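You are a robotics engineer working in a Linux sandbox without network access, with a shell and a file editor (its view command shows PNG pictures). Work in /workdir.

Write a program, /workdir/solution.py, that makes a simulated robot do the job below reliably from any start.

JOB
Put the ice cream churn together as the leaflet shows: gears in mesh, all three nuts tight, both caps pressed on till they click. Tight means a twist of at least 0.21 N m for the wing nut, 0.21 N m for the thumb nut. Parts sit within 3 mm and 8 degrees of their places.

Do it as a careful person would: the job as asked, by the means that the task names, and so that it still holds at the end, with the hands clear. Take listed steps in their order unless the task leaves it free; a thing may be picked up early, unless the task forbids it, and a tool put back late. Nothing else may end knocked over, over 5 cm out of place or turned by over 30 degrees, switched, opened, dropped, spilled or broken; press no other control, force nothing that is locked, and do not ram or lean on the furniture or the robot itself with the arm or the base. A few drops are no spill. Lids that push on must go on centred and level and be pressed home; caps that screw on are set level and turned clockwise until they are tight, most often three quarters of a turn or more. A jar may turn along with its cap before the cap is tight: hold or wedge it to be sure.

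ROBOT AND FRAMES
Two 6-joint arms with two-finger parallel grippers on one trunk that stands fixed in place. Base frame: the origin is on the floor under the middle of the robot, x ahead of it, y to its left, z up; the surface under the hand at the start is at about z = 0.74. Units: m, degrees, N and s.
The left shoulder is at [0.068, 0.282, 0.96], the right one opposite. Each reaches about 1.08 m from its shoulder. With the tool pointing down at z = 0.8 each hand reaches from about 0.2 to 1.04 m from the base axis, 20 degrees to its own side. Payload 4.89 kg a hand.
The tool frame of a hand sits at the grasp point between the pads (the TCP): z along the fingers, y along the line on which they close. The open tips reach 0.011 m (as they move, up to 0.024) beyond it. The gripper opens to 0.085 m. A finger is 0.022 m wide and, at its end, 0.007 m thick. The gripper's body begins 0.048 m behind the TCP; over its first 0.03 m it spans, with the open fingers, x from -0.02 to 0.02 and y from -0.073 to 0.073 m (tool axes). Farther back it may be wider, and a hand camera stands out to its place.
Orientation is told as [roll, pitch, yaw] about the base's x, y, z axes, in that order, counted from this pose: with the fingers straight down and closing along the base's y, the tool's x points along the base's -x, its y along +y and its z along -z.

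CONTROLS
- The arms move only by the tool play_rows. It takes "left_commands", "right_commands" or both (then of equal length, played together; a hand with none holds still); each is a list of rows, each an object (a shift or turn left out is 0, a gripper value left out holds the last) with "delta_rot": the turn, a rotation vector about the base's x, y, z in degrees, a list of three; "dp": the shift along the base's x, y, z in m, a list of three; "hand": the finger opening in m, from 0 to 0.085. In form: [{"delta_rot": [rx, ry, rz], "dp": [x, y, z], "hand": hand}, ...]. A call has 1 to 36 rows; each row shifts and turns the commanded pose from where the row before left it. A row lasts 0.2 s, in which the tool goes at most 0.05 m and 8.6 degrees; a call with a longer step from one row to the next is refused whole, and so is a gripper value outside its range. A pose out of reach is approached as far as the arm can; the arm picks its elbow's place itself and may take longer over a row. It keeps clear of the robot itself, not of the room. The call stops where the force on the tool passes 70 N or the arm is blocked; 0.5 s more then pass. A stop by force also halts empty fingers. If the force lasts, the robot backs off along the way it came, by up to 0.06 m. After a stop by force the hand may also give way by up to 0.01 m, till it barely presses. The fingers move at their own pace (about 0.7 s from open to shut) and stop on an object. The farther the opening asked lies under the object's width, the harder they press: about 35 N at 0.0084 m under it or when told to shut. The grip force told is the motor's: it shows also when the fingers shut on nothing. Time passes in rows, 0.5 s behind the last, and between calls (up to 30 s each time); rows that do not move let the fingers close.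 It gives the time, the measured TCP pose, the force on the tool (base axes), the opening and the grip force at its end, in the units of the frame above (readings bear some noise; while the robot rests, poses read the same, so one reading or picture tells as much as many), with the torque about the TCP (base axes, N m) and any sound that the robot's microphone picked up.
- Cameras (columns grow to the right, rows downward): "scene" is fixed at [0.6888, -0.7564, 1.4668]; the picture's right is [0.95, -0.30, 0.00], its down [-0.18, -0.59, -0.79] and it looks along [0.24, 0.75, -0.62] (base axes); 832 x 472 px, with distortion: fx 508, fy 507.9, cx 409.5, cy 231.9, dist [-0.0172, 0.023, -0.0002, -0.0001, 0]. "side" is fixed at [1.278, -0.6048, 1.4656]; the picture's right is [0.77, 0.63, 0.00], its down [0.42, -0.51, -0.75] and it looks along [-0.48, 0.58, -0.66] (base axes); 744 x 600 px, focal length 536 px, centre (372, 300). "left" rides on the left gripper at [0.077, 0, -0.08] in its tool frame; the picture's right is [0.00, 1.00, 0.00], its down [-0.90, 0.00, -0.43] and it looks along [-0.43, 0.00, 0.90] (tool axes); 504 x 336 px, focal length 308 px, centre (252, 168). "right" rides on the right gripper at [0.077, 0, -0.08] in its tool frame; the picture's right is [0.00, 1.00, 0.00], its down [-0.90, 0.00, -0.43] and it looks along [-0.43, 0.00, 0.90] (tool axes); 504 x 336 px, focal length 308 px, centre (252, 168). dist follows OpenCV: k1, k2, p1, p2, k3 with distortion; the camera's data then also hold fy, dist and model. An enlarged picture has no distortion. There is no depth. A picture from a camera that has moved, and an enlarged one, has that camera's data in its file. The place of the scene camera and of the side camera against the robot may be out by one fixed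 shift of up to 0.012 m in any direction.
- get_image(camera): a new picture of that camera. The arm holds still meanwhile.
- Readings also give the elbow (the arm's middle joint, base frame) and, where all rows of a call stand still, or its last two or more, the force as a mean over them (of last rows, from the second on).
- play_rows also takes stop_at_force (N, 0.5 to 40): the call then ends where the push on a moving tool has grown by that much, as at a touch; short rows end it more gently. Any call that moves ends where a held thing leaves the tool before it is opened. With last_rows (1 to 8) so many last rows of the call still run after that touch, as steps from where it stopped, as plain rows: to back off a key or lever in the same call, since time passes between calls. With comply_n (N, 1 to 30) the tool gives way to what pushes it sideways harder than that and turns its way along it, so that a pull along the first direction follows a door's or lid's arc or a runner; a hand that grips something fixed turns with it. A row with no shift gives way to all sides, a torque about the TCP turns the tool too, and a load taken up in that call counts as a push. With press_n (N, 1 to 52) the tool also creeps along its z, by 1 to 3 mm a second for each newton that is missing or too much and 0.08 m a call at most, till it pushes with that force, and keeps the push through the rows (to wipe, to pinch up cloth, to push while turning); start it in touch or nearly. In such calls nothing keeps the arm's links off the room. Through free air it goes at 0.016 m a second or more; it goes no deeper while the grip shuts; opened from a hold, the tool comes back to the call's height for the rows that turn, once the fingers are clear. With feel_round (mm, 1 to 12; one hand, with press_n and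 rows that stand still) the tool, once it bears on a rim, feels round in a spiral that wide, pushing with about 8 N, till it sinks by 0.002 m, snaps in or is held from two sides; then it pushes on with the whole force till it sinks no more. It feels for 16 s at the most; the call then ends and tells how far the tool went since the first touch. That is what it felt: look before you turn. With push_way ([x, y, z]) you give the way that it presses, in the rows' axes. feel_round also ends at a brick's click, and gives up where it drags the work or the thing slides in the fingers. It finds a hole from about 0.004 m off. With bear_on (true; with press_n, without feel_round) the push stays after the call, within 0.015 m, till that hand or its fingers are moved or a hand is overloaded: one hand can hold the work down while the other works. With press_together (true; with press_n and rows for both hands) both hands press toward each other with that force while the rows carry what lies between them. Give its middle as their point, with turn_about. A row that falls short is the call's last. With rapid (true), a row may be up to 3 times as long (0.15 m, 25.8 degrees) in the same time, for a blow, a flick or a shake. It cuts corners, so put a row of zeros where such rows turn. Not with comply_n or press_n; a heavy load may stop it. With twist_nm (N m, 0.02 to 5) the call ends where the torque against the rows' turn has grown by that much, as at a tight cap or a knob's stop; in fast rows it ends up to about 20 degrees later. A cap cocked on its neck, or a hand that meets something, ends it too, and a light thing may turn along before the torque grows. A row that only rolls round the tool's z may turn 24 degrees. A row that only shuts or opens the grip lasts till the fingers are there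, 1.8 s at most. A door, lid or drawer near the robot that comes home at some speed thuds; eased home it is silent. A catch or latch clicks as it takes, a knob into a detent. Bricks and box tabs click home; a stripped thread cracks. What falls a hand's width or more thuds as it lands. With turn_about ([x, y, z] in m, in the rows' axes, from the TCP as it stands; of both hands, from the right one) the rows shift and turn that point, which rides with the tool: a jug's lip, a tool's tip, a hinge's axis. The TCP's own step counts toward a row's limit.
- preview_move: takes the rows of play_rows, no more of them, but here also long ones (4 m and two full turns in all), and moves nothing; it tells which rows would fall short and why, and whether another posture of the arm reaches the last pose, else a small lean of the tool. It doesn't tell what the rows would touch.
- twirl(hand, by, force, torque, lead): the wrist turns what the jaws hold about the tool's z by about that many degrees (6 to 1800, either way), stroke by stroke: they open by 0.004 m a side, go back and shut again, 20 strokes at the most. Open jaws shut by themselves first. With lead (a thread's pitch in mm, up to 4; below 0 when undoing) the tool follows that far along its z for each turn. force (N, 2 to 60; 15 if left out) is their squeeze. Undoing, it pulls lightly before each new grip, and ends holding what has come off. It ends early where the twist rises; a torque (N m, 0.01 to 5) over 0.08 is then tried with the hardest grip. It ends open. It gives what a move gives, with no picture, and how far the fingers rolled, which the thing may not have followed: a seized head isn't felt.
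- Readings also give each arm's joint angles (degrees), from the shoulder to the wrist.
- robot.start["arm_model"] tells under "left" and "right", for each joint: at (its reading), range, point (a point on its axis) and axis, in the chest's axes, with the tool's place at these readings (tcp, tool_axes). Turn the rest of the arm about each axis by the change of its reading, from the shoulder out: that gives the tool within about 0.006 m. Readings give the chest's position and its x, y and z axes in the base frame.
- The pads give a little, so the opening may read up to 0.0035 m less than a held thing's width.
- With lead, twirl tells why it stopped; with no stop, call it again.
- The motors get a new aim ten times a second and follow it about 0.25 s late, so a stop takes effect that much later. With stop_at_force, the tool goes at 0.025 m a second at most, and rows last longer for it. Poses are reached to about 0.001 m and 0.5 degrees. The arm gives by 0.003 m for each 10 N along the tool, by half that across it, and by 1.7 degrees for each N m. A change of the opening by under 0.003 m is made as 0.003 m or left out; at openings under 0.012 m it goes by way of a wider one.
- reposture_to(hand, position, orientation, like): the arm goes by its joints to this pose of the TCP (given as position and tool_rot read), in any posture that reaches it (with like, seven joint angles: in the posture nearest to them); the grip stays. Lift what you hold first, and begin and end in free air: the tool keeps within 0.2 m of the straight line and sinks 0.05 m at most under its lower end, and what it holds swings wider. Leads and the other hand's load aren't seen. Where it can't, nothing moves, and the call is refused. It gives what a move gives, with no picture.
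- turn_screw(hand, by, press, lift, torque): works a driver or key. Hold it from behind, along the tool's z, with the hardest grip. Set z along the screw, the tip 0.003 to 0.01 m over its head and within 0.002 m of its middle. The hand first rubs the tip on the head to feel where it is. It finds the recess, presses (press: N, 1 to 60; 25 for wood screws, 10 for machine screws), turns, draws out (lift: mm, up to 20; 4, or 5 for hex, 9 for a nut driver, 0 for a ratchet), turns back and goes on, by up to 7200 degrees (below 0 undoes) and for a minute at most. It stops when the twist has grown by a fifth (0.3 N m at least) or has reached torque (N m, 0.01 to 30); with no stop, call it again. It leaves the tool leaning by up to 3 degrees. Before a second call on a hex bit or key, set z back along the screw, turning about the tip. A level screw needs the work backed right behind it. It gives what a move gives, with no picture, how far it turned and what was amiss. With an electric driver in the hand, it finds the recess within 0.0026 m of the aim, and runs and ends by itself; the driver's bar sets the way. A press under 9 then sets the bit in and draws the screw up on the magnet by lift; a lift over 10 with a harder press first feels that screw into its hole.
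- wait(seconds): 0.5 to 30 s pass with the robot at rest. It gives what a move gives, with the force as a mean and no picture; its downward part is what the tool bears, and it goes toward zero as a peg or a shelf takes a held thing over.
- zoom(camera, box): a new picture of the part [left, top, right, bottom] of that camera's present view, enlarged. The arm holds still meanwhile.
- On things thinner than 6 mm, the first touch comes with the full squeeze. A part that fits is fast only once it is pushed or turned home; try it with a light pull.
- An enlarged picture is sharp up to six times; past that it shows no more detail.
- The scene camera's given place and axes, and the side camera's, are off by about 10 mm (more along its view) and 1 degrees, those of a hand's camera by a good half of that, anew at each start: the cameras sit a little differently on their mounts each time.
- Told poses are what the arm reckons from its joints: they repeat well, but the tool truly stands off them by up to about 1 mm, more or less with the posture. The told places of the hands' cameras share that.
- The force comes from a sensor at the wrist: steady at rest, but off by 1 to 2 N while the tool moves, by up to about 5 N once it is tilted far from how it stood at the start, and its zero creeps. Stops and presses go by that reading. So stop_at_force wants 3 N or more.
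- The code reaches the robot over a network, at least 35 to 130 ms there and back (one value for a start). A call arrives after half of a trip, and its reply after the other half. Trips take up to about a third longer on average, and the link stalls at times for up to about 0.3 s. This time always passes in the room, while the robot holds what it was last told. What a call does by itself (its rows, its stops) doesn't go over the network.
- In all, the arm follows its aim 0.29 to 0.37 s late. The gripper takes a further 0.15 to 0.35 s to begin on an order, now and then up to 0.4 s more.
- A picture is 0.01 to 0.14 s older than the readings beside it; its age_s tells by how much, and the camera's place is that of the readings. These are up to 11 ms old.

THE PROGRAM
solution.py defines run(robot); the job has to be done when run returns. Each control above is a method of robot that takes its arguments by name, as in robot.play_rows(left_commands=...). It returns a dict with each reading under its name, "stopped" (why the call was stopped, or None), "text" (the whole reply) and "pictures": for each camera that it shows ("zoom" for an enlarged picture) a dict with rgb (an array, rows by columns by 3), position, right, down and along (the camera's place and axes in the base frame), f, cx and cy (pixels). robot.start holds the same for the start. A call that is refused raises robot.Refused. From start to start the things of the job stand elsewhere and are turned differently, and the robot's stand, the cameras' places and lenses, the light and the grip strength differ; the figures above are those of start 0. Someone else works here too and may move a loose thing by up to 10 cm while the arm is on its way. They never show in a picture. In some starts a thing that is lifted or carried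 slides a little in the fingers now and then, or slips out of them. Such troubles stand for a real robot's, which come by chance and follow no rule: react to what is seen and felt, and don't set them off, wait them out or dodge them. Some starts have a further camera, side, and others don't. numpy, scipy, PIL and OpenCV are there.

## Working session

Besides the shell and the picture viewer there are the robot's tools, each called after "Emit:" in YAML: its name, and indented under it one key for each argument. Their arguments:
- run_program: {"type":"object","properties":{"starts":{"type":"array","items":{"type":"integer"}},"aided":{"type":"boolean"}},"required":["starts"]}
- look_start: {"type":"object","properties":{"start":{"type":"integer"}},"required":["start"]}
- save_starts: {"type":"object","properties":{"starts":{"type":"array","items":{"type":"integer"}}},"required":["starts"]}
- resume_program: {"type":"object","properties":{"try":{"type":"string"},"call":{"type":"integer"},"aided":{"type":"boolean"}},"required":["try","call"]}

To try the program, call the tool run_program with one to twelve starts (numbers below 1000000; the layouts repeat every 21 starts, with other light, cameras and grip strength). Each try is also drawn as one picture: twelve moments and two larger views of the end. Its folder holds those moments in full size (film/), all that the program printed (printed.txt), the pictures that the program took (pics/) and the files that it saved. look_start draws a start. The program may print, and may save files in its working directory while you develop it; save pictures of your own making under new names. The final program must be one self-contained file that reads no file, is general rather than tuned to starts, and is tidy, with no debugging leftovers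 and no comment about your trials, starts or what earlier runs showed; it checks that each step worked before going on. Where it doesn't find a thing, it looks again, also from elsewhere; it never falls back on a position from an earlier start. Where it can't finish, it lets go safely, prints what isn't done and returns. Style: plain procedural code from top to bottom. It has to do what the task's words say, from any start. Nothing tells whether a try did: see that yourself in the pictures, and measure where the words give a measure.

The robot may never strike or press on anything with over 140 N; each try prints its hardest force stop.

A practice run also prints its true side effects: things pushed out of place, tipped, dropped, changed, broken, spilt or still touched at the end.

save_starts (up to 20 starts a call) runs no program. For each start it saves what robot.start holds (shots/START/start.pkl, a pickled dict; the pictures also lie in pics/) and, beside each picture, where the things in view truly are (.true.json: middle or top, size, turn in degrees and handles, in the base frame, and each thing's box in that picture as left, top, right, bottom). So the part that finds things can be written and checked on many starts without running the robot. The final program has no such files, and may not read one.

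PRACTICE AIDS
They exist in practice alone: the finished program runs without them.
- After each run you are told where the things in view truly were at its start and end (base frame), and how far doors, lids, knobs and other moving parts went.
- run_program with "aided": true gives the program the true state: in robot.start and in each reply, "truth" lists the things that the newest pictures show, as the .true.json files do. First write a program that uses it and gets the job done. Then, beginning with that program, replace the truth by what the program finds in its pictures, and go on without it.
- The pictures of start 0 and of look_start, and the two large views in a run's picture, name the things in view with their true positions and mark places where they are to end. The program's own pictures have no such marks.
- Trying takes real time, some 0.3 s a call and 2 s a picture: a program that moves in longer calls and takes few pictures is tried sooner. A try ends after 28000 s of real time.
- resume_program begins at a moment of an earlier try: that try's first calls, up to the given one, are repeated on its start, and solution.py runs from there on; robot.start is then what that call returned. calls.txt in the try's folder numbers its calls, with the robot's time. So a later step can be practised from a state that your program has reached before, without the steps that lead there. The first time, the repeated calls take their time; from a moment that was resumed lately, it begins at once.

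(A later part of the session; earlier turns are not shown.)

```bash
cd /workdir; cat src/20_shapes.py; cat dbg.py; cat mk.sh; cat ed.py
```

```text
# ---------------------------------------------------------------- the parts of the churn

def tub_shape():
    shape = (polygon(96.2, 135, 18, 4) + polygon(86, 135, 18, 4) + round_solid(94, 110, 135, bore=85)
             + round_solid(89, 55, 110, bore=81) + round_solid(83, 0, 55, bore=76) + round_solid(80, 0, 12)
             + patch("wood", dots(91, 135, count=18)) + patch("wood", dots(80, 100, count=9)))
    for side in (1, -1):
        x = 110.0 * side
        shape += (block(29.3, 31.9, 144, 150, x - 0.7 * side) + box_solid(6, 32, 95, 144, 95.5 * side)
                  + pin(3.04, 150, 172.8, 1, x) + patch("green", dots(10, 150, x, count=6)))
    return shape


def can_shape():
    return (ring(44.8, 118, count=96) + ring(48, 118) + ring(48, 0) + wall(48, 0, 118, count=12)
            + round_solid(48, 0, 118, bore=45) + round_solid(48, 0, 4)
            + ring(12.5, 15, count=24) + ring(8.3, 15, count=24)
            + patch("dark", dots(45, 105, count=12)) + patch("pale", dots(46.5, 118, count=12)))


def dasher_shape():
    shape = (wall(5, 18.5, 67) + wall(5, 79.5, 143, count=16) + ring(5, 143, count=16) + round_solid(5, 0, 143)
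             + block(6.72, 6.72, 143, 160.6, counts=(4, 4)) + pin(3.24, 160.6, 171.3, 1)
             + patch("steel", [(0, 0, z) for z in (100, 120, 140, 160)]))
    shape += [item for x in (3.36, -3.36) for y in (3.36, -3.36) for item in line((x, y, 143), (x, y, 160.6), 8)]
    for low, high in ((9, 18.5), (67.5, 79.5)):
        shape += block(83.8, 15.9, low, high, counts=(16, 5)) + rectangle(83.8, 15.9, low, counts=(8, 3))
        shape += patch("steel", [(x, 0, high) for x in (-20, -12, 12, 20)])
        for x in (32, -32):
            shape += rectangle(14.6, 6.6, high, x, counts=(5, 3))
    return shape


def slat_shape():
    return (block(13.7, 5.7, 0, 90, counts=(8, 5)) + box_edges(13.7, 5.7, 0, 90, counts=(8, 5, 12))
            + patch("wood", [(0, 0, z) for z in (30, 50, 70, 90)]))


def stand_shape():
    return (block(110, 120, 0, 24, counts=(16, 16)) + rectangle(110, 120, 0)
            + patch("wood", [(x, y, 24) for x in (-48, 0, 48) for y in (-53, -10, 53)])
            + [item for x in (25, -25) for item in rectangle(16, 8, 24, x, -30, (4, 3))])


def lid_shape():
    return (ring(51, 9.5, count=72) + round_solid(51, 6, 9.5) + round_solid(44, 0, 6) + cylinder(13.8, 9.5, 23.7)
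            + ring(5.7, 23.7, count=32) + patch("dark", dots(2.5, 23.7, count=4))
            + patch("pale", dots(40, 9.5)) + patch("pale", dots(10, 23.7, count=4)))


def frame_shape():
    return (block(252, 40, 0, 10, counts=(40, 10)) + ring(5.5, 10, count=24)
            + ring(3.5, 10, 110, count=16) + ring(3.5, 10, -110, count=16) + pin(5.08, 10, 42.3, 1.05, 50)
            + patch("green", [(x, y, 10) for x in range(-120, 121, 30) for y in (-14, 14)]))


def wing_nut_shape():
    shape = (cylinder(7.95, 0, 9.65, count=32) + ring(7.95, 0, count=24) + ring(3.35, 9.65, count=24)
             + patch("dark", dots(1.2, 9.4, count=3)) + patch("steel", [(0, 6, 9.4), (0, -6, 9.4)]))
    for side in (1, -1):
        shape += (block(4.9, 3.7, 6.3, 18.65, 13.25 * side, counts=(4, 3)) + box_solid(4, 3.7, 4, 13, 9 * side)
                  + patch("steel", [(13 * side, 0, 17), (10 * side, 0, 12)]))
        for y in (1.85, -1.85):
            shape += (line((6.2 * side, y, 9.65), (10.8 * side, y, 18.65), 4) + line((8 * side, y, 2.2), (15.7 * side, y, 6.3), 4)
                      + line((15.7 * side, y, 6.3), (15.7 * side, y, 18.65), 4))
    return shape


def small_gear_shape():
    return (teeth(16, 17.5, 22.4, 8.3, 4.5, 1.45) + round_solid(21.5, 0, 8.3) + cylinder(13.7, 8.3, 36.3)
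            + block(16.7, 16.7, 36.3, 44.6) + pin(3.08, 44.6, 57.1, 1)
            + patch("red", dots(17, 8.3)) + patch("red", dots(11, 36.3)))


def large_gear_shape():
    return (teeth(24, 27.5, 32.5, 8.6, 4.6, 1.55) + round_solid(32, 0, 8.6) + block(22, 22, 8.6, 18.4)
            + rectangle(7.4, 7.4, 18.4, counts=(6, 6)) + patch("cream", dots(22, 8.6)) + patch("dark", dots(1, 18.4, count=2)))


def crank_shape():
    return (block(29.7, 29.7, 0, 10) + rectangle(29.7, 29.7, 0, counts=(5, 5)) + rectangle(17.7, 17.7, 10)
            + block(61, 15.9, 0, 9, 45.3, counts=(16, 5)) + pin(4.03, 9, 56.1, 1.2, 66)
            + patch("green", [(12, 12, 10), (12, -12, 10), (-12, 12, 10), (-12, -12, 10), (-12, 0, 10)])
            + patch("green", [(x, 0, 9) for x in (22, 34, 46, 56, 73)]))


def cap_shape(colour):
    return (cylinder(8.9, 0, 11.8) + ring(8.9, 0) + ring(7, 13.9) + round_solid(7, 11.8, 13.9)
            + patch(colour, dots(5, 13.9)))


def thumb_nut_shape():
    return (ring(13.7, 0, count=72) + round_solid(13.7, 0, 2) + ring(13.1, 14.8, count=29) + round_solid(13, 2, 14.8)
            + ring(3.65, 14.8, count=32) + patch("black", dots(9.5, 15)))


def grip_shape():
    return (cylinder(11.85, 0, 36) + ring(11.85, 0) + ring(5.7, 36, count=24) + ring(4.5, 35, count=16)
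            + patch("brown", dots(9, 36)) + patch("brown", [(0, 0, 8), (0, 0, 16)]) + patch("dark", dots(1.5, 35, count=2)))


def tip_reach(opening):
    """How far the finger tips stand beyond the TCP."""
    return 0.024 - 0.057 + np.sqrt(0.057 ** 2 - (opening / 2 - 0.0063) ** 2)


def gripper_shape(opening):
    """Fingers, linkage, body and camera, in the tool's frame."""
    half, tip = opening / MM / 2, tip_reach(opening) / MM
    shape = (box_solid(40, 80, -100, -48) + round_solid(40, -280, -95) + box_solid(36, 30, -120, -84, 80)
             + box_solid(26, 38, -126, -84, -45))
    for side in (1, -1):
        shape += (box_solid(22, 7, tip - 37.5, tip, 0, side * (half + 3.5))
                  + box_solid(15, 13, tip - 43, tip - 7, 0, side * (half + 6.5))
                  + box_solid(36, 33, tip - 62, tip - 43, 0, side * (half + 16.5))
                  + box_solid(28, 30, tip - 108, tip - 62, 0, side * (49 + 0.3 * half)))
    return shape


# kind: its shape and the angle after which it looks the same (0: round)
KINDS = {
    "tub": (tub_shape(), 180), "can": (can_shape(), 0), "stand": (stand_shape(), 360),
    "dasher": (dasher_shape(), 180), "slat": (slat_shape(), 180), "lid": (lid_shape(), 0),
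    "frame": (frame_shape(), 360), "wing nut": (wing_nut_shape(), 180), "large gear": (large_gear_shape(), 90),
    "small gear": (small_gear_shape(), 90), "crank": (crank_shape(), 360), "shaft cap": (cap_shape("gold"), 0),
    "thumb nut": (thumb_nut_shape(), 0), "grip": (grip_shape(), 0), "grip cap": (cap_shape("red"), 0),
    "gripper": (gripper_shape(0.008), 360),
}

FALLEN, ON_SIDE, OVERTURNED = (45, 180), (45, 150), (150, 180)


def fallen_cap(colour):
    return (ring(3.4, 0, count=24) + patch(colour, dots(4, 6, count=6), ON_SIDE)
            + patch(colour, dots(6.5, 0), OVERTURNED) + patch("dark", dots(1, 0, count=2), OVERTURNED))


# kind: the turns that lay it into the poses in which it can come to rest, and the edges and colours that show only then
RESTS = {
    "dasher": ([(90, 0, 0), (0, 90, 0)],
               box_edges(83.8, 15.9, 9, 18.5)[4:] + box_edges(83.8, 15.9, 67.5, 79.5)[4:] + ring(5, 0, count=16)
               + patch("busy", [(0, 0, z) for z in range(10, 171, 20)] + [(x, 0, z) for x in (40, -40) for z in (14, 73)], FALLEN)),
    "slat": ([(90, 0, 0), (0, 90, 0)], patch("wood", [(0, 0, z) for z in range(5, 90, 10)], FALLEN)),
    "frame": ([(90, 0, 0), (-90, 0, 0)], box_edges(252, 40, 0, 10, counts=(40, 10, 3))
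              + patch("green", [(x, y, 5) for x in range(-120, 121, 30) for y in (-12, 12)], FALLEN)),
    "wing nut": ([(123, 0, 0), (88, 16, 16), (88, -16, -16), (180, 0, 0)],
                 ring(4.5, 0, count=20) + patch("busy", [(0, 0, 5), (13, 0, 14), (-13, 0, 14)], FALLEN)
                 + patch("steel", [(5, 0, 5), (-5, 0, 5), (13, 0, 14), (-13, 0, 14)], FALLEN)),
    "large gear": ([(180, 0, 0)], teeth(24, 27.5, 32.5, 0, 4.6, 1.55) + rectangle(7.4, 7.4, 0, counts=(6, 6))
                   + patch("cream", dots(22, 3), FALLEN)),
    "small gear": ([(104, 0, 0)], teeth(16, 17.5, 22.4, 0, 4.5, 1.45) + ring(5.5, 0, count=20)
                   + patch("red", np.vstack([dots(15, 4, count=4), dots(8, 18, count=4), dots(8, 32, count=4)]), FALLEN)),
    "crank": ([(96, 0, 0), (-96, 0, 0), (0, 150, 0)], box_edges(61, 15.9, 0, 9, 45.3, (16, 5, 3))
              + box_edges(29.7, 29.7, 0, 10)[4:] + rectangle(17.7, 17.7, 0)
              + patch("green", [(0, 12, 5), (0, -12, 5), (-12, 0, 5)] + [(x, 0, 4.5) for x in (14, 30, 46, 60, 72)], FALLEN)),
    "shaft cap": ([(90, 0, 0), (180, 0, 0)], fallen_cap("gold")),
    "grip cap": ([(90, 0, 0), (180, 0, 0)], fallen_cap("red")),
    "thumb nut": ([(92, 0, 0), (180, 0, 0)], ring(4.5, -0.5, count=32) + ring(14.3, -0.5, count=72) + round_solid(14.3, -0.5, 2)
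                  + patch("black", dots(8, 10), ON_SIDE) + patch("gold", dots(9, 0), OVERTURNED)),
    "grip": ([(90, 0, 0), (180, 0, 0)], ring(4.5, 0, count=24)
             + patch("brown", [(0, 0, z) for z in (8, 14, 22, 28)], ON_SIDE) + patch("brown", dots(8.5, 0), OVERTURNED)),
}


# ======== development helpers
import pickle, time, base64, zlib
np.set_printoptions(suppress=True,linewidth=200,precision=4)
VIEWS=[]; TRACE=False; LAST=['left']; STATE=None; T0=time.time()
import builtins
LOG=[]
def print(*a):
    if not LOG: LOG.append(open('log.txt','w'))
    builtins.print(*a,file=LOG[0],flush=True)
    if str(a[0]).startswith(('Trouble','Not done','The churn')): builtins.print(*[str(x)[:110] for x in a])
class Counted:
    def __init__(s,r,n=0): s.r=r; s.n=n; s.start=r.start; s.Refused=r.Refused; s.truth=r.start.get('truth')
    def __getattr__(s,k):
        f=getattr(s.r,k)
        def call(**a):
            s.n+=1; r=f(**a)
            if r.get('truth'): s.truth=r['truth']
            if k not in('zoom','get_image'):
                h=a.get('hand') or ('left' if 'left_commands' in a else 'right' if 'right_commands' in a else LAST[0]); LAST[0]=h
                news=[l for l in extra(r) if l!=r['stopped']]
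                if news: print(f'  #{s.n} NEWS',k,news)
                opts={x:y for x,y in a.items() if not x.endswith('commands')}
                if r.get('stopped') or TRACE or set(opts)-{'stop_at_force','twist_nm'}: print(f'  #{s.n}',k[:5],opts,line_of(r,h))
            return r
        return call
def line_of(r,h):
    return ' '.join(map(str,[h[0],r.get('t'),r[h+'_position'],r[h+'_tool_rot'],'F',r[h+'_contact_force'],'T',r[h+'_ft_torque'],'op',r[h+'_opening'],r[h+'_gripper_force'],(r['stopped'] or '').split('hand): ')[-1][:90 if 'changed by as much' not in (r['stopped'] or '') else 9]]))
def keep(tag,hand,v,**k):
    d={a:b for a,b in v.items() if a not in ('image','maps','screens','fingers')}
    d.update(screens=[],tag=tag,hand=hand,tools=dict(now['tool']),openings=dict(now['opening']),parts=scenery(),held=dict(now['held']),call=now['robot'].n,**k)
    with open('views.pkl','ab') as f: pickle.dump(d,f)
    return v
def dump():
    import resource; print('peak MB',resource.getrusage(resource.RUSAGE_SELF).ru_maxrss//1024,'cpu s',round(time.process_time()))
def extra(r):
    return [l for l in r['text'].split('\n') if not l.startswith(('t:','left_','right_','chest','left joints','right joints'))]
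def brief(h,tag=''): print(tag,line_of(now['reply'],h))
def show(P,ref=None):
    if ref is not None: P=inverse(ref)@P
    l=np.cross(UP,P[:3,2]); return f'{(P[:3,3]*1e3).round(1)} yaw {yaw_of(P):.1f} lean {np.degrees(l[:2]).round(1)}'
def checkpoint(tag):
    print('CHECK',tag,'call',now['robot'].n,'t',now['reply'].get('t'),f'real {time.time()-T0:.0f}')
    st={k:v for k,v in now.items() if k not in('robot','reply')}; st['views']=[]
    pickle.dump((now['robot'].n,st),open(f'state_{tag.replace(" ","_")}.pkl','wb'))
def tr(*names):
    r=now['robot'].get_image(camera='scene')
    for t in r.get('truth',[]):
        if t['name'] in names: print('   truth',t['name'],t['centre'],t['foot_top_z'],t['tilt'],t['yaw'])
_wake=wake
def wake(robot):
    if STATE:
        L=[pickle.loads(zlib.decompress(base64.b64decode(s))) for s in STATE]
        n,st=min(L,key=lambda e:sum(np.linalg.norm(e[1]['tool'][h][:3,3]-robot.start[h+'_position']) for h in SIDE)); st.setdefault('stowed',set()); st.setdefault('lost',set()); st.setdefault('failed',[]); now.clear(); now.update(st); now['robot']=Counted(robot,n); now['reply']=robot.start
    else: _wake(Counted(robot))
def near_hand(v): return min(SIDE,key=lambda h:gap(now['tool'][h][:3,3],v['camera'][:3,3]))
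_settle=settle
def settle(views,name,half,*a,**k):
    p,s=_settle(views,name,half,*a,**k); print(f'  #{now["robot"].n} settle{len(views)} {name} {s:.2f}',show(p),'moved',((p-pose_of(name))[:3,3]*1e3).round(1),round(wrap(yaw_of(p)-yaw_of(pose_of(name))),1))
    for v in views: keep('settle '+name,near_hand(v),v,name=name,pose=p)
    return p,s
_slide=slide
def slide(hand,view,*a):
    v,s=_slide(hand,view,*a); name=now['held'][hand][0]
    print(f'  #{now["robot"].n} slide {name} {s:.2f}',(v[:3]*1e3).round(2),v[3:].round(2),'op',now['opening'][hand]); keep('slide '+name,hand,view,name=name,pose=now['tool'][hand]@slid(hand,v))
    if not a[0].any(): truth(name,'take')
    return v,s
TN={'churn tub':'tub','cream can':'can','scraper slat':'slat','can lid':'lid','gear frame':'frame','crank arm':'crank','crank grip':'grip'}
def truth(name,tag):
    T=[t for t in now['robot'].truth or [] if TN.get(t['name'],t['name'])==kind_of(name)]
    if not T or name not in now['parts']: return
    P=pose_of(name); t=min(T,key=lambda t:gap(t['centre'],P[:3,3])); b=body_of(name,np.eye(4)); mid=apply(P,(b.min(0)+b.max(0))/2)
    print(f'   TRUTH {tag} {name} off',((np.array(t['centre'])-mid)*1e3).round(1),'tilt',t.get('tilt'),'yaw',t.get('yaw'),'est',show(P))
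_regard=regard
def regard(hand):
    name,hold=now['held'][hand]
    try: _regard(hand)
    finally:
        if hand in now['held']:
            if now['held'][hand][1] is not hold: print('  SLID',name,show(now['held'][hand][1],hold))
            truth(name,'regard')
_take=take
def take(hand,name,*a):
    g=_take(hand,name,*a); print(f'  #{now["robot"].n} took',name,hand,'tilt',round(180-lean_of(now['tool'][hand])),'roll',round(stretch(hand,now['tool'][hand])[1]),'op',now['opening'][hand],'N',now['reply'][hand+'_gripper_force']); return g
_peck=peck
def peck(hand,goal,*a):
    n=now['robot'].n; r=_peck(hand,goal,*a); print('  pecked',now['held'][hand][0],show(pose_of(now['held'][hand][0]),goal),'calls',now['robot'].n-n); return r
_spot=locate
def locate(name,*a):
    s,p=_spot(name,*a); print('  spot',name,len(a),round(s,2),None if p is None else [*(p[:2,3]*1e3).round().astype(int).tolist(),round(yaw_of(p))]); return s,p
_best_lie=best_lie
def best_lie(views,name,guess):
    t=time.time(); s,p=_best_lie(views,name,guess); print(f'  #{now["robot"].n} lie {name} {s:.2f}',(middle_of(name,p)*1e3).round(),'lean',round(lean_of(p)),'from',(middle_of(name,guess)*1e3).round(),round(lean_of(guess)),f'{time.time()-t:.0f}s')
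    for v in views: keep('lie '+name,near_hand(v),v,name=name,pose=p,guess=guess)
    return s,p
_guesses=guesses
def guesses(name):
    t=time.time(); G=_guesses(name); print('  guesses',name,[(*(middle_of(name,p)*1e3).round().astype(int).tolist(),round(lean_of(p))) for p in G[:5]],f'{time.time()-t:.0f}s'); return G
_fine=fine_mount
def fine_mount(h,views,*a):
    for v in views[8:] or views: keep('calib',h,v)
    _fine(h,views,*a); print('  mount',h,len(views),show(now['correction'][h]),round(now['table'][h]*1e3,2))
_calibrate=calibrate
def calibrate(h):
    _calibrate(h); print('  calib',h,show(now['correction'][h]),'table',round(now['table'][h]*1e3,2),'seen',round(now['parts']['frame'][2,3]*1e3,2))
_survey=survey
def survey(*a):
    _survey(*a)
    for v in now['views']: keep('survey',v['hand'],v)
    for t in (now['robot'].get_image(camera='scene').get('truth') or []) if now['lost'] and now['robot'].truth else []:
        print('   truth',t['name'],t['centre'],t['tilt'],t['yaw'])
_get_bearings=get_bearings
def get_bearings():
    if not STATE: _get_bearings(); checkpoint('found')
_fit=fit
def fit(name):
    if name in now['fitted']: return
    _fit(name); print('  fitted',name,show(pose_of(name),pose_of('tub'))); truth(name,'fitted'); checkpoint(name)
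    if name==STOP_AFTER: raise SystemExit
_run=run; STOP_AFTER=None
def run(robot):
    try: _run(robot)
    except SystemExit: pass
    finally: dump()
#!/bin/bash
# usage: mk.sh exp.py [state.pkl ...] -> dev solution
cd /workdir; cat src/*.py dbg.py "$1" > solution.py; shift
if [ -n "$1" ]; then python3 - "$@" <<'P'
import sys,base64,zlib,pickle
L=[]
for f in sys.argv[1:]:
    b=open(f,'rb').read(); L.append(base64.b64encode(zlib.compress(b))); print(f,'resume at call',pickle.loads(b)[0])
open('solution.py','a').write('\nSTATE=%r\n'%L)
P
fi
python3 -m py_compile solution.py
def sub(p,*pairs):
    s=open(p).read()
    for a,b in pairs:
        assert s.count(a)==1,(p,a,s.count(a)); s=s.replace(a,b)
    open(p,'w').write(s)
def func(p,name,new):
    import re
    s=open(p).read(); a=s.index('def '+name+'('); m=re.search(r'\n\n\n(?=\S)|\Z',s[a:]); b=a+m.start()
    s=s[:a]+new.strip('\n')+(s[b:] if s[b:] else '\n'); open(p,'w').write(s)
```

```bash
cd /workdir; ls runs | tail -20; for s in 1 18 2 4 6 10 14 8; do echo == $s; grep -n -A200 'CHECK slat 2' runs/038_start$s/log.txt | awk '/CHECK lid/{exit} {print}' | grep -v 'slide\|NEWS' | cut -c1-190 | head -16; done
```

```text
036_start19
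036_start2
036_start3
036_start5
037_start1
037_start12
037_start14
037_start17
037_start18
037_start19
037_start3
038_start1
038_start10
038_start14
038_start18
038_start2
038_start4
038_start5
038_start6
038_start8
== 1
91:CHECK slat 2 call 257 t 489.7 real 992
92-  #263 settle3 dasher 0.73 [720.5   8.4 756.5] yaw -90.4 lean [0. 0.] moved [ 0.2 -0.5 -0.4] 0.0
93-  #267 settle2 lid 0.80 [732.4 233.5 740. ] yaw 0.0 lean [0. 0.] moved [ 0.3  0.1 -0.2] 0.0
94-  #269 settle1 lid 0.76 [732.3 233.7 740. ] yaw 0.0 lean [0. 0.] moved [-0.1  0.2  0. ] 0.0
96-   TRUTH take lid off [-0.   0.4  0.1] tilt 0 yaw -91.0 est [733.  233.6 740. ] yaw -0.0 lean [0. 0.]
97-  #277 took lid left tilt 0 roll -4 op 0.0281 N 26.9
99-  SLID lid [-1.2 -0.   1.1] yaw -0.0 lean [-0.   0.3]
100-   TRUTH regard lid off [ 0.9 -0.  -1.1] tilt 0 yaw -106.0 est [719.    8.  933.2] yaw -15.5 lean [-0.2  0.3]
101-  #283 play_ {'stop_at_force': 4} l 530.0 [0.7201, 0.0082, 0.9045] [0.1, -0.7, -14.8] F [-0.2, -0.5, -0.5] T [0.09, -0.03, -0.02] op 0.0281 26.5 the force
102-  #286 play_ {'stop_at_force': 4} l 533.4 [0.7198, 0.0086, 0.902] [0.0, -0.7, -15.3] F [-0.4, -0.3, 1.1] T [0.06, -0.03, -0.01] op 0.0281 26.9 the force
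103-  #288 play_ {'stop_at_force': 4} l 535.6 [0.7203, 0.0076, 0.9043] [0.1, -0.6, -15.3] F [0.1, -0.7, -1.5] T [0.14, 0.03, 0.0] op 0.0281 27.4 the force
104-  #290 play_ {'stop_at_force': 4} l 538.0 [0.7205, 0.0086, 0.9042] [0.0, -0.7, -15.3] F [0.0, -0.5, -1.7] T [0.06, 0.01, 0.0] op 0.0281 26.8 the force
105-  #294 play_ {'stop_at_force': 4} l 542.3 [0.7192, 0.0083, 0.8989] [0.0, -0.6, -14.8] F [0.3, -0.9, -3.2] T [0.08, -0.03, -0.01] op 0.0281 26.6 the force
106-  pecked lid [-0.8 -0.4  0.1] yaw 0.4 lean [0.2 0. ] calls 15
107-  #302 settle3 lid 0.81 [719.8   8.3 865.8] yaw -15.0 lean [-0.1 -0.7] moved [-0.7 -0.   1.3] -0.0
108-  fitted lid [  0.2  -1.1 126.4] yaw 75.1 lean [0. 0.]
== 18
91:CHECK slat 2 call 255 t 469.3 real 957
92-  #261 settle3 dasher 0.82 [720.5  10.2 756.9] yaw -91.2 lean [0. 0.] moved [ 0.4 -0.3  0.1] 0.0
93-  #265 settle2 lid 0.82 [757.3 247.  740.1] yaw 0.0 lean [0. 0.] moved [-0.3  0.2  0.1] 0.0
94-  #267 settle1 lid 0.90 [757.5 246.8 740.1] yaw 0.0 lean [0. 0.] moved [ 0.1 -0.2  0. ] 0.0
96-   TRUTH take lid off [ 0.5 -0.2  0.1] tilt 0 yaw -87.0 est [757.5 247.2 740.1] yaw 0.0 lean [ 0. -0.]
97-  #275 took lid left tilt 0 roll -3 op 0.0281 N 43.7
99-   TRUTH regard lid off [-0.5  0.1  0.2] tilt 0 yaw -104.0 est [720.4  10.  933. ] yaw -16.2 lean [0.1 0.5]
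100-  #281 play_ {'stop_at_force': 4} l 507.7 [0.7201, 0.0092, 0.9045] [0.1, 0.3, -16.3] F [-0.4, 0.7, 0.3] T [-0.03, -0.09, 0.0] op 0.0281 44.2 the force
101-  #285 play_ {'stop_at_force': 4} l 511.7 [0.72, 0.0101, 0.9048] [0.1, 0.3, -16.3] F [0.0, -0.6, -0.9] T [0.09, -0.01, 0.0] op 0.0281 43.8 the force
102-  #289 play_ {'stop_at_force': 4} l 515.6 [0.7203, 0.0089, 0.9048] [0.2, 0.3, -16.3] F [-0.5, 0.2, -0.5] T [-0.04, -0.05, -0.02] op 0.0281 44.2 the force
103-  #293 play_ {'stop_at_force': 4} l 519.7 [0.7202, 0.0102, 0.9041] [0.6, 0.2, -16.3] F [0.2, 0.2, -1.0] T [-0.04, 0.02, 0.0] op 0.0281 43.6 the force
104-  #297 play_ {'stop_at_force': 4} l 523.7 [0.7189, 0.0098, 0.9036] [0.1, 0.2, -16.3] F [0.8, -0.2, 0.0] T [-0.04, -0.01, 0.01] op 0.0281 43.8 the force
105-  #300 play_ {'stop_at_force': 4} l 526.9 [0.7212, 0.0099, 0.8997] [0.1, 0.2, -16.3] F [-0.5, -0.4, -1.5] T [0.01, -0.14, 0.0] op 0.0281 44.0 the force
106-  pecked lid [1.1 0.1 0. ] yaw 0.0 lean [-0.1 -0.1] calls 23
107-  #308 settle3 lid 0.88 [720.9  10.1 865.6] yaw -16.2 lean [0.4 1.1] moved [ 0.4 -0.1  0.7] 0.0
108-  fitted lid [ -0.7  -0.4 126.2] yaw 74.0 lean [0. 0.]
== 2
90:CHECK slat 2 call 252 t 472.7 real 980
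91-  #258 settle3 dasher 0.81 [722.2  12.9 757.9] yaw -88.8 lean [0. 0.] moved [-0.2 -0.2  0.1] 0.0
92-  #262 settle2 lid 0.90 [746.9 234.2 740.7] yaw 0.0 lean [0. 0.] moved [-0.2  0.4 -0. ] 0.0
93-  #264 settle1 lid 0.87 [747.  234.3 740.7] yaw 0.0 lean [0. 0.] moved [0.1 0.1 0. ] 0.0
95-   TRUTH take lid off [-0.3 -0.4 -0.6] tilt 0 yaw -77.0 est [747.2 235.4 740.7] yaw 0.0 lean [-0. -0.]
96-  #272 took lid left tilt 0 roll -4 op 0.028 N 29.4
98-   TRUTH regard lid off [-1.1  0.6 -0.7] tilt 0 yaw -106.0 est [722.1  13.4 933.8] yaw -28.6 lean [-0.3 -0.3]
99-  #278 play_ {'stop_at_force': 4} l 512.4 [0.7228, 0.0131, 0.9055] [-0.3, 0.0, -28.7] F [-0.2, -0.3, -1.2] T [0.06, -0.03, -0.02] op 0.028 29.8 the force
100-  #282 play_ {'stop_at_force': 4} l 516.5 [0.7217, 0.0137, 0.9049] [-0.1, 0.0, -29.2] F [0.4, -0.5, 1.1] T [0.07, -0.04, -0.01] op 0.028 30.0 the force
101-  #286 play_ {'stop_at_force': 4} l 520.6 [0.7215, 0.0128, 0.9052] [-0.3, -0.5, -28.7] F [0.0, -0.3, -1.6] T [0.06, -0.03, -0.02] op 0.028 29.7 the force
102-  #290 play_ {'stop_at_force': 4} l 524.8 [0.7217, 0.0142, 0.9054] [-0.2, 0.0, -28.8] F [0.4, -1.0, -0.2] T [0.02, 0.03, -0.03] op 0.028 29.7 the force
103-  #292 play_ {'stop_at_force': 4} l 527.1 [0.7208, 0.0124, 0.905] [-0.3, 0.0, -28.7] F [0.6, 0.9, 0.6] T [-0.11, 0.06, -0.01] op 0.028 29.9 the force
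104-  #295 play_ {'stop_at_force': 4} l 530.5 [0.7229, 0.0123, 0.901] [-0.2, -0.1, -28.7] F [0.0, -0.3, -2.6] T [0.0, -0.12, 0.01] op 0.028 29.4 the force
105-  pecked lid [1.3 0.1 0.1] yaw 0.2 lean [-0.  0.] calls 21
106-  #303 settle3 lid 0.88 [722.3  12.4 867. ] yaw -28.6 lean [0.5 1.4] moved [ 0.  -0.5  1.1] -0.0
107-  fitted lid [  0.1   0.9 126.2] yaw 60.3 lean [0. 0.]
== 4
91:CHECK slat 2 call 251 t 471.7 real 1002
92-  #257 settle3 dasher 0.84 [720.5   8.5 756.9] yaw -91.1 lean [0. 0.] moved [ 0.3  0.7 -0. ] 0.0
93-  #261 settle2 lid 0.90 [752.4 248.4 740. ] yaw 0.0 lean [0. 0.] moved [-0.3  0.5  0. ] 0.0
94-  #263 settle1 lid 0.88 [752.1 248.2 740. ] yaw 0.0 lean [0. 0.] moved [-0.4 -0.2  0. ] 0.0
96-   TRUTH take lid off [ 0.1 -0.3  0.1] tilt 0 yaw -93.0 est [752.9 248.3 740. ] yaw -0.0 lean [-0. -0.]
97-  #268 took lid left tilt 0 roll -3 op 0.0281 N 37.2
99-  SLID lid [-0.8 -0.  -0.1] yaw 0.0 lean [-0.  -0.1]
100-   TRUTH regard lid off [ 0.4  0.2 -0.5] tilt 1 yaw -112.0 est [719.7   8.7 932.7] yaw -16.2 lean [-0.3 -0.3]
101-  #274 play_ {'stop_at_force': 4} l 509.1 [0.7207, 0.0086, 0.8999] [-0.1, 0.0, -16.2] F [0.3, 0.2, -4.0] T [-0.03, 0.05, 0.01] op 0.0276 37.9 the force
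102-  pecked lid [ 0.1  0.  -0. ] yaw -0.1 lean [-0. -0.] calls 4
103-  #282 settle3 lid 0.90 [720.7   8.5 864.7] yaw -16.2 lean [-0.3 -0.2] moved [ 0.1  0.  -0.2] 0.0
104-  fitted lid [  0.6  -0.5 124.9] yaw 73.7 lean [0. 0.]
105-   TRUTH fitted lid off [ 0.3  0.5 -0.6] tilt 0 yaw -112.0 est [720.7   8.5 864.7] yaw -16.2 lean [0. 0.]
== 6
152:CHECK slat 2 call 441 t 695.2 real 1291
153-  #447 settle3 dasher 0.79 [720.4  11.7 757.1] yaw -89.7 lean [0. 0.] moved [-0.5  1.2 -0.1] 0.0
154-  #451 settle2 lid 0.84 [698.1 231.6 740. ] yaw 0.0 lean [0. 0.] moved [-0.5 -0.1  0. ] 0.0
155-  #453 settle1 lid 0.92 [698.1 231.8 740. ] yaw 0.0 lean [0. 0.] moved [-0.   0.2  0. ] 0.0
157-   TRUTH take lid off [-0.1 -0.3  0.1] tilt 0 yaw -119.0 est [698.1 232.3 740. ] yaw -0.0 lean [-0.  0.]
158-  #461 took lid left tilt 0 roll -5 op 0.0281 N 29.6
160-   TRUTH regard lid off [-0.6 -0.2  0.2] tilt 0 yaw -134.0 est [720.6  12.3 933.9] yaw -14.5 lean [0.2 0. ]
161-  #467 play_ {'stop_at_force': 4} l 734.5 [0.722, 0.011, 0.9023] [0.5, 0.0, -14.5] F [0.0, 0.4, 0.3] T [-0.12, -0.08, -0.01] op 0.0281 29.8 the force
162-  #471 play_ {'stop_at_force': 4} l 738.3 [0.7209, 0.0113, 0.9036] [0.0, 0.0, -14.5] F [1.2, 0.4, -0.6] T [-0.03, -0.08, -0.01] op 0.0281 30.0 the force
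163-  #475 play_ {'stop_at_force': 4} l 742.0 [0.7205, 0.0105, 0.9053] [0.1, 0.1, -14.5] F [0.1, 0.8, -0.4] T [-0.07, 0.0, -0.02] op 0.0281 29.4 the force
164-  #479 play_ {'stop_at_force': 4} l 745.9 [0.7219, 0.0119, 0.9039] [0.5, 0.1, -15.0] F [-1.2, -0.5, -0.7] T [-0.04, -0.04, -0.02] op 0.0281 30.0 the force
165-  #483 play_ {'stop_at_force': 4} l 749.7 [0.7206, 0.0108, 0.905] [0.6, 0.1, -15.0] F [0.5, 1.0, -0.9] T [-0.15, 0.05, -0.02] op 0.0281 30.4 the force
166-  #487 play_ {'stop_at_force': 4} l 753.6 [0.7222, 0.0111, 0.9026] [0.5, 0.3, -14.5] F [-0.6, 0.6, -0.9] T [-0.17, 0.04, 0.0] op 0.0281 29.5 the force
167-  pecked lid [0.9 0.2 2.3] yaw 0.2 lean [0.2 0.3] calls 24
168-  #495 settle3 lid 0.90 [721.4  12.  866.3] yaw -14.5 lean [ 0.8 -2. ] moved [1.  0.3 1.2] -0.0
169-  fitted lid [  0.8   0.5 126.9] yaw 75.1 lean [0. 0.]
== 10
125:CHECK slat 2 call 335 t 649.7 real 1089
126-  #341 settle3 dasher 0.84 [718.3   7.8 756.9] yaw -83.7 lean [0. 0.] moved [ 0.2 -0.2 -0.3] 0.0
127-  #345 settle2 lid 0.87 [764.7 225.3 740.2] yaw 0.0 lean [0. 0.] moved [0.3 0.4 0.2] 0.0
128-  #347 settle1 lid 0.83 [764.4 225.  740.2] yaw 0.0 lean [0. 0.] moved [-0.2 -0.3  0. ] 0.0
130-   TRUTH take lid off [-1.4 -0.3 -0.1] tilt 0 yaw -105.0 est [765.3 225.3 740.2] yaw 0.0 lean [ 0. -0.]
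131-  #352 took lid left tilt 0 roll -5 op 0.0279 N 33.8
133-   TRUTH regard lid off [-0.9  0.8  0.3] tilt 0 yaw -129.0 est [717.9   7.3 932.8] yaw -23.8 lean [0.3 0.1]
134-  #358 play_ {'stop_at_force': 4} l 687.8 [0.7185, 0.0077, 0.9] [0.1, -0.3, -23.8] F [0.8, 0.5, -4.6] T [-0.08, 0.08, 0.0] op 0.0279 33.5 the force
135-  pecked lid [ 1. -0. -0.] yaw -0.1 lean [-0.1 -0.2] calls 4
136-  #366 settle3 lid 0.85 [718.2   7.7 865.5] yaw -23.8 lean [-0.6 -0.2] moved [-0.2 -0.1  0.5] 0.0
137-  fitted lid [  0.6  -2.3 125.7] yaw 66.4 lean [0. 0.]
138-   TRUTH fitted lid off [-0.2  0.3 -0.3] tilt 0 yaw -129.0 est [718.2   7.7 865.5] yaw -23.8 lean [0. 0.]
== 14
108:CHECK slat 2 call 284 t 534.0 real 1131
109-  #290 settle3 dasher 0.81 [718.5   8.6 756.6] yaw -92.3 lean [0. 0.] moved [ 0.3  0.6 -0.3] 0.0
110-  #294 settle2 lid 0.90 [724.3 237.6 740. ] yaw 0.0 lean [0. 0.] moved [-0.2  0.4 -0.1] 0.0
111-  #296 settle1 lid 0.89 [724.3 237.5 740. ] yaw 0.0 lean [0. 0.] moved [-0.  -0.1  0. ] 0.0
113-   TRUTH take lid off [-0.6  0.3  0.1] tilt 0 yaw -75.0 est [724.5 237.7 740. ] yaw -0.0 lean [-0. -0.]
114-  #304 took lid left tilt 0 roll -4 op 0.028 N 32.6
116-   TRUTH regard lid off [-0.4  0.6 -0.1] tilt 0 yaw -92.0 est [718.4   8.4 933.2] yaw -17.1 lean [-0.3  0.1]
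117-  #309 play_ {'stop_at_force': 4} l 573.4 [0.7175, 0.009, 0.9043] [0.4, 0.0, -17.5] F [0.2, -0.1, -0.1] T [-0.01, -0.05, 0.02] op 0.028 32.4 the force
118-  #311 play_ {'stop_at_force': 4} l 575.7 [0.7172, 0.0088, 0.904] [0.4, 0.0, -17.5] F [0.3, -0.5, 0.4] T [0.06, -0.06, 0.02] op 0.028 32.7 the force
119-  #315 play_ {'stop_at_force': 4} l 580.0 [0.7187, 0.0083, 0.9037] [0.0, 0.5, -17.1] F [-0.3, 0.1, -0.6] T [-0.02, -0.05, 0.01] op 0.028 32.8 the force
120-  #318 play_ {'stop_at_force': 4} l 583.2 [0.7183, 0.0094, 0.9042] [0.4, 0.4, -17.1] F [-0.8, -0.2, -1.1] T [-0.05, -0.03, 0.03] op 0.028 32.7 the force
121-  #322 play_ {'stop_at_force': 4} l 587.5 [0.7177, 0.0084, 0.9031] [0.5, -0.3, -17.1] F [0.8, -0.2, 0.8] T [0.02, -0.05, 0.02] op 0.028 32.6 the force
122-  pecked lid [ 0.1 -0.2  3.4] yaw 0.1 lean [ 0.3 -0.4] calls 16
123-  #330 settle3 lid 0.89 [717.5   8.8 868.8] yaw -17.2 lean [1.7 4.1] moved [-1.   0.2  4.2] 0.0
124-Trouble: the lid does not sit in its place
125-   truth churn tub [0.719, 0.009, 0.826] 0 -90.0
== 8
91:CHECK slat 2 call 248 t 469.2 real 985
92-  #254 settle3 dasher 0.79 [720.8   8.  757.1] yaw -90.8 lean [0. 0.] moved [ 0.2  0.2 -0.2] 0.0
93-  #258 settle2 lid 0.81 [767.1 250.7 740.2] yaw 0.0 lean [0. 0.] moved [-0.1  0.3 -0.1] 0.0
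94-  #260 settle1 lid 0.84 [767.2 250.7 740.2] yaw 0.0 lean [0. 0.] moved [0.1 0.  0. ] 0.0
96-   TRUTH take lid off [ 0.  -0.1 -0.1] tilt 0 yaw -89.0 est [767.  251.1 740.2] yaw -0.0 lean [0. 0.]
97-  #268 took lid left tilt 0 roll -3 op 0.028 N 44.2
99-   TRUTH regard lid off [-0.  -0.  -0.7] tilt 0 yaw -105.0 est [720.9   8.1 932.8] yaw -15.8 lean [0.3 0.2]
100-  #274 play_ {'stop_at_force': 4} l 510.5 [0.7204, 0.0079, 0.9042] [-0.2, -0.1, -16.3] F [-0.4, -0.6, -0.9] T [0.11, -0.17, -0.03] op 0.028 45.4 the force
101-  #278 play_ {'stop_at_force': 4} l 514.8 [0.7204, 0.0077, 0.9045] [0.2, -0.2, -15.8] F [-0.2, -1.0, -0.1] T [0.13, -0.06, -0.01] op 0.028 45.3 the force
102-  #282 play_ {'stop_at_force': 4} l 519.2 [0.7213, 0.0075, 0.9044] [-0.1, 0.4, -15.8] F [-0.1, 0.4, 0.3] T [-0.01, 0.03, -0.05] op 0.028 44.7 the force
103-  #286 play_ {'stop_at_force': 4} l 523.5 [0.721, 0.0088, 0.9044] [0.3, -0.1, -15.8] F [-0.6, -0.4, -1.6] T [0.05, -0.1, -0.03] op 0.028 44.6 the force
104-  #288 play_ {'stop_at_force': 4} l 525.9 [0.7195, 0.0075, 0.9047] [0.2, -0.2, -15.8] F [0.4, -0.3, -0.7] T [0.01, -0.05, -0.01] op 0.028 44.7 the force
105-  #292 play_ {'stop_at_force': 4} l 530.2 [0.7212, 0.0073, 0.9046] [0.1, -0.2, -15.8] F [0.0, -0.4, -0.5] T [0.02, -0.04, -0.01] op 0.028 45.0 the force
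106-  #296 play_ {'stop_at_force': 4} l 534.7 [0.7202, 0.0091, 0.9044] [0.3, -0.3, -15.8] F [-0.3, -0.8, 0.0] T [0.12, -0.18, -0.04] op 0.028 44.8 the force
107-  #299 play_ {'stop_at_force': 4} l 538.1 [0.7203, 0.0056, 0.9046] [0.2, -0.2, -15.8] F [-0.5, -0.3, -0.1] T [0.07, -0.11, -0.01] op 0.028 44.4 the force
108-  #303 play_ {'stop_at_force': 4} l 542.5 [0.722, 0.0081, 0.9039] [0.3, -0.1, -15.8] F [-1.0, -0.2, -0.1] T [0.06, -0.09, 0.0] op 0.028 45.4 the force
```

```bash
cd /workdir; for s in 8 14 6 4; do echo == $s; grep 'settle3 can\|settle3 dasher\|settle3 tub\|settle3 lid\|TRUTH fitted\|pecked' runs/038_start$s/log.txt | cut -c1-150 | head -19; done
```

```text
== 8
  #127 settle3 tub 0.81 [721.3   9.3 739.7] yaw -90.2 lean [0. 0.] moved [ 0.1  0.  -0.1] 0.0
  pecked can [ 0.4 -0.2 -0.5] yaw 0.0 lean [-0.2  0.2] calls 2
  #151 settle3 can 0.88 [720.6   8.5 752.3] yaw -30.2 lean [0. 0.] moved [-0.7 -0.8  0. ] -0.0
   TRUTH fitted can off [ 0.3 -0.4 -0.3] tilt 0 yaw -129.0 est [720.6   8.5 752.3] yaw -30.2 lean [0. 0.]
  #157 settle3 can 0.87 [720.4   8.4 752.2] yaw -30.2 lean [0. 0.] moved [-0.2 -0.  -0.1] 0.0
  pecked dasher [ 0.1 -0.3  1.5] yaw 0.1 lean [-0.2  0.1] calls 2
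  #180 settle3 dasher 0.84 [720.5   8.  757.1] yaw -90.3 lean [-0.  0.] moved [ 0.1 -0.4  1. ] -0.2
   TRUTH fitted dasher off [ 0.5 -0.  -0.8] tilt 0 yaw -90.0 est [720.5   8.  757.1] yaw -90.3 lean [0. 0.]
  #186 settle3 dasher 0.84 [720.5   7.9 757.2] yaw -90.4 lean [0. 0.] moved [-0.  -0.1  0. ] -0.0
  pecked slat 1 [0.3 0.5 0.2] yaw 0.1 lean [0.1 0. ] calls 6
   TRUTH fitted slat 1 off [ 0.1  0.2 -0. ] tilt 0 yaw -90.0 est [719.9 -25.2 770. ] yaw -90.0 lean [0. 0.]
  #221 settle3 dasher 0.84 [720.6   7.8 757.2] yaw -90.8 lean [0. 0.] moved [ 0.1 -0.1  0.1] -0.5
  pecked slat 2 [-0.3  0.6  0.6] yaw -0.3 lean [-0.  0.] calls 4
   TRUTH fitted slat 2 off [ 0.3  0.4 -0.2] tilt 0 yaw -91.0 est [720.7  39.6 770.2] yaw -91.3 lean [0. 0.]
  #254 settle3 dasher 0.79 [720.8   8.  757.1] yaw -90.8 lean [0. 0.] moved [ 0.2  0.2 -0.2] 0.0
  pecked lid [-0.3  1.9  4.2] yaw -0.1 lean [ 0.1 -0.2] calls 67
  #345 settle3 lid 0.85 [720.7   8.5 867.8] yaw -15.9 lean [2.5 1.1] moved [-0.   0.5  2.7] 0.0
  #377 settle3 lid 0.85 [720.6   8.6 867.9] yaw -15.8 lean [2.4 1. ] moved [-0.3  0.4  2.3] 0.0
  #451 settle3 lid 0.31 [713.3  16.9 867. ] yaw -15.1 lean [ 1.3 -1.2] moved [-5.4  5.2  2.2] -0.0
== 14
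  #153 settle3 tub 0.84 [719.2   8.5 739.3] yaw -89.9 lean [0. 0.] moved [-0.  -0.1  0. ] 0.0
  pecked can [ 0.3 -0.7 -1. ] yaw -0.0 lean [-0.1  0. ] calls 2
  #179 settle3 can 0.95 [718.9   7.9 751.8] yaw -29.9 lean [0.1 0. ] moved [-0.3 -0.5 -0.1] 0.0
   TRUTH fitted can off [-0.   0.2  0.2] tilt 0 yaw -115.0 est [718.9   7.9 751.8] yaw -29.9 lean [0. 0.]
  #185 settle3 can 0.93 [719.1   7.8 751.9] yaw -29.9 lean [0. 0.] moved [ 0.1 -0.1  0.1] 0.0
  pecked dasher [0.3 0.2 2.6] yaw 0.1 lean [0.4 0.2] calls 9
  #218 settle3 dasher 0.91 [718.5   7.9 756.8] yaw -92.4 lean [-0.1  0.1] moved [-0.6  0.1  0.9] -2.6
   TRUTH fitted dasher off [ 0.5  0.1 -0.4] tilt 0 yaw -92.0 est [718.5   7.9 756.8] yaw -92.4 lean [0. 0.]
  #224 settle3 dasher 0.87 [718.4   8.3 757. ] yaw -92.3 lean [0. 0.] moved [-0.1  0.4  0.2] 0.0
  pecked slat 1 [0.3 0.7 0.4] yaw 0.1 lean [ 0.3 -0.1] calls 2
   TRUTH fitted slat 1 off [-0.7 -0.   0.3] tilt 0 yaw -93.0 est [717.7 -24.  769.7] yaw -92.8 lean [0. 0.]
  #253 settle3 dasher 0.88 [718.2   8.  757. ] yaw -92.3 lean [0. 0.] moved [-0.2 -0.3 -0. ] 0.0
  pecked slat 2 [-0.6  0.1  0.2] yaw 0.1 lean [0.2 0.1] calls 8
   TRUTH fitted slat 2 off [-0.4  0.2  0.5] tilt 0 yaw -93.0 est [719.4  40.8 769.5] yaw -93.7 lean [0. 0.]
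  #290 settle3 dasher 0.81 [718.5   8.6 756.6] yaw -92.3 lean [0. 0.] moved [ 0.3  0.6 -0.3] 0.0
  pecked lid [ 0.1 -0.2  3.4] yaw 0.1 lean [ 0.3 -0.4] calls 16
  #330 settle3 lid 0.89 [717.5   8.8 868.8] yaw -17.2 lean [1.7 4.1] moved [-1.   0.2  4.2] 0.0
  #369 settle3 lid 0.88 [717.4   8.9 868.8] yaw -17.0 lean [1.7 4.1] moved [-0.5  0.9  3.4] 0.0
  #394 settle3 dasher 0.84 [718.7   8.5 756.8] yaw -92.2 lean [0. 0.] moved [ 0.7  0.6 -0.6] 0.0
== 6
  #186 settle3 tub 0.86 [721.6  11.7 739.4] yaw -89.6 lean [0. 0.] moved [-0.2  0.3 -0.1] -0.2
  pecked can [-0.5 -0.3 -0.1] yaw 0.1 lean [-0.   0.2] calls 2
  #211 settle3 can 0.96 [721.   11.  751.9] yaw -14.5 lean [ 0.1 -0. ] moved [-0.6 -0.8 -0. ] -0.0
   TRUTH fitted can off [-0.1  0.1  0.1] tilt 0 yaw -97.0 est [721.   11.  751.9] yaw -14.5 lean [0. 0.]
  #217 settle3 can 0.97 [720.8  11.  751.9] yaw -14.5 lean [0. 0.] moved [-0.1  0.   0. ] 0.0
  pecked dasher [ 1.2 -0.1  1. ] yaw -0.4 lean [-0.1 -0.3] calls 4
  #243 settle3 dasher 0.90 [721.   10.6 757.1] yaw -90.0 lean [ 0. -0.] moved [ 0.1 -0.3  1.2] -0.0
   TRUTH fitted dasher off [ 0.  -0.6 -0.8] tilt 0 yaw -90.0 est [721.   10.6 757.1] yaw -90.0 lean [0. 0.]
  #249 settle3 dasher 0.89 [721.   10.5 757.3] yaw -90.0 lean [0. 0.] moved [ 0.1 -0.2  0.2] -0.0
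  pecked slat 1 [0.6 0.1 0.5] yaw -0.3 lean [ 0.1 -0.4] calls 4
   TRUTH fitted slat 1 off [0.2 0.  0.3] tilt 0 yaw 90.0 est [720.8 -21.  769.7] yaw 89.4 lean [0. 0.]
  #279 settle3 dasher 0.88 [720.9  10.6 757.3] yaw -89.7 lean [0. 0.] moved [-0.2  0.1 -0. ] 0.3
  pecked slat 2 [ 1.1 -0.6 15.4] yaw 0.1 lean [-0.2  0.2] calls 68
  pecked slat 2 [0.9 1.9 8.9] yaw 0.4 lean [0.4 0.2] calls 70
   TRUTH fitted slat 2 off [0.5 0.7 0.3] tilt 0 yaw 90.0 est [717.5  43.3 769.7] yaw 89.7 lean [0. 0.]
  #447 settle3 dasher 0.79 [720.4  11.7 757.1] yaw -89.7 lean [0. 0.] moved [-0.5  1.2 -0.1] 0.0
  pecked lid [0.9 0.2 2.3] yaw 0.2 lean [0.2 0.3] calls 24
  #495 settle3 lid 0.90 [721.4  12.  866.3] yaw -14.5 lean [ 0.8 -2. ] moved [1.  0.3 1.2] -0.0
   TRUTH fitted lid off [-0.4 -0.  -0.2] tilt 2 yaw -133.0 est [721.4  12.  866.3] yaw -14.5 lean [0. 0.]
== 4
  #123 settle3 tub 0.86 [720.5   7.7 739.9] yaw -89.9 lean [0. 0.] moved [ 0.3 -0.2  0.4] 0.0
  pecked can [-0.4  0.3  0.1] yaw -0.2 lean [0. 0.] calls 2
  #149 settle3 can 0.96 [720.6   7.9 752.6] yaw -90.1 lean [-0.1  0.1] moved [0.2 0.3 0.2] 0.0
   TRUTH fitted can off [ 0.4  0.2 -0.6] tilt 0 yaw -163.0 est [720.6   7.9 752.6] yaw -90.1 lean [0. 0.]
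  #155 settle3 can 0.95 [721.    8.2 752.4] yaw -90.1 lean [0. 0.] moved [ 0.4  0.2 -0.1] 0.0
  pecked dasher [ 0.3 -0.7  0.3] yaw -0.1 lean [-0.3  0. ] calls 4
  #183 settle3 dasher 0.90 [720.2   7.3 756.7] yaw -90.3 lean [-0.1  0.1] moved [-0.8 -0.9  0.2] -0.3
   TRUTH fitted dasher off [ 0.8  0.7 -0.3] tilt 0 yaw -90.0 est [720.2   7.3 756.7] yaw -90.3 lean [0. 0.]
  #189 settle3 dasher 0.88 [720.2   7.7 756.8] yaw -90.3 lean [0. 0.] moved [-0.   0.4  0.1] 0.0
  pecked slat 1 [-0.5  0.8  0.5] yaw -0.2 lean [0.2 0.1] calls 3
   TRUTH fitted slat 1 off [ 0.9 -0.4  0.4] tilt 0 yaw 90.0 est [719.1 -23.6 769.6] yaw 90.0 lean [0. 0.]
  #220 settle3 dasher 0.86 [720.3   7.9 756.9] yaw -91.1 lean [0. 0.] moved [0.1 0.1 0.1] -0.8
  pecked slat 2 [0.3 0.5 1.4] yaw -0.1 lean [0.3 0.1] calls 8
   TRUTH fitted slat 2 off [ 0.5  0.7 -0.3] tilt 0 yaw 89.0 est [719.5  40.3 770.3] yaw 87.8 lean [0. 0.]
  #257 settle3 dasher 0.84 [720.5   8.5 756.9] yaw -91.1 lean [0. 0.] moved [ 0.3  0.7 -0. ] 0.0
  pecked lid [ 0.1  0.  -0. ] yaw -0.1 lean [-0. -0.] calls 4
  #282 settle3 lid 0.90 [720.7   8.5 864.7] yaw -16.2 lean [-0.3 -0.2] moved [ 0.1  0.  -0.2] 0.0
   TRUTH fitted lid off [ 0.3  0.5 -0.6] tilt 0 yaw -112.0 est [720.7   8.5 864.7] yaw -16.2 lean [0. 0.]
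  pecked frame [-0.1 -0.5  0.6] yaw -0.0 lean [0.1 0.1] calls 8
```

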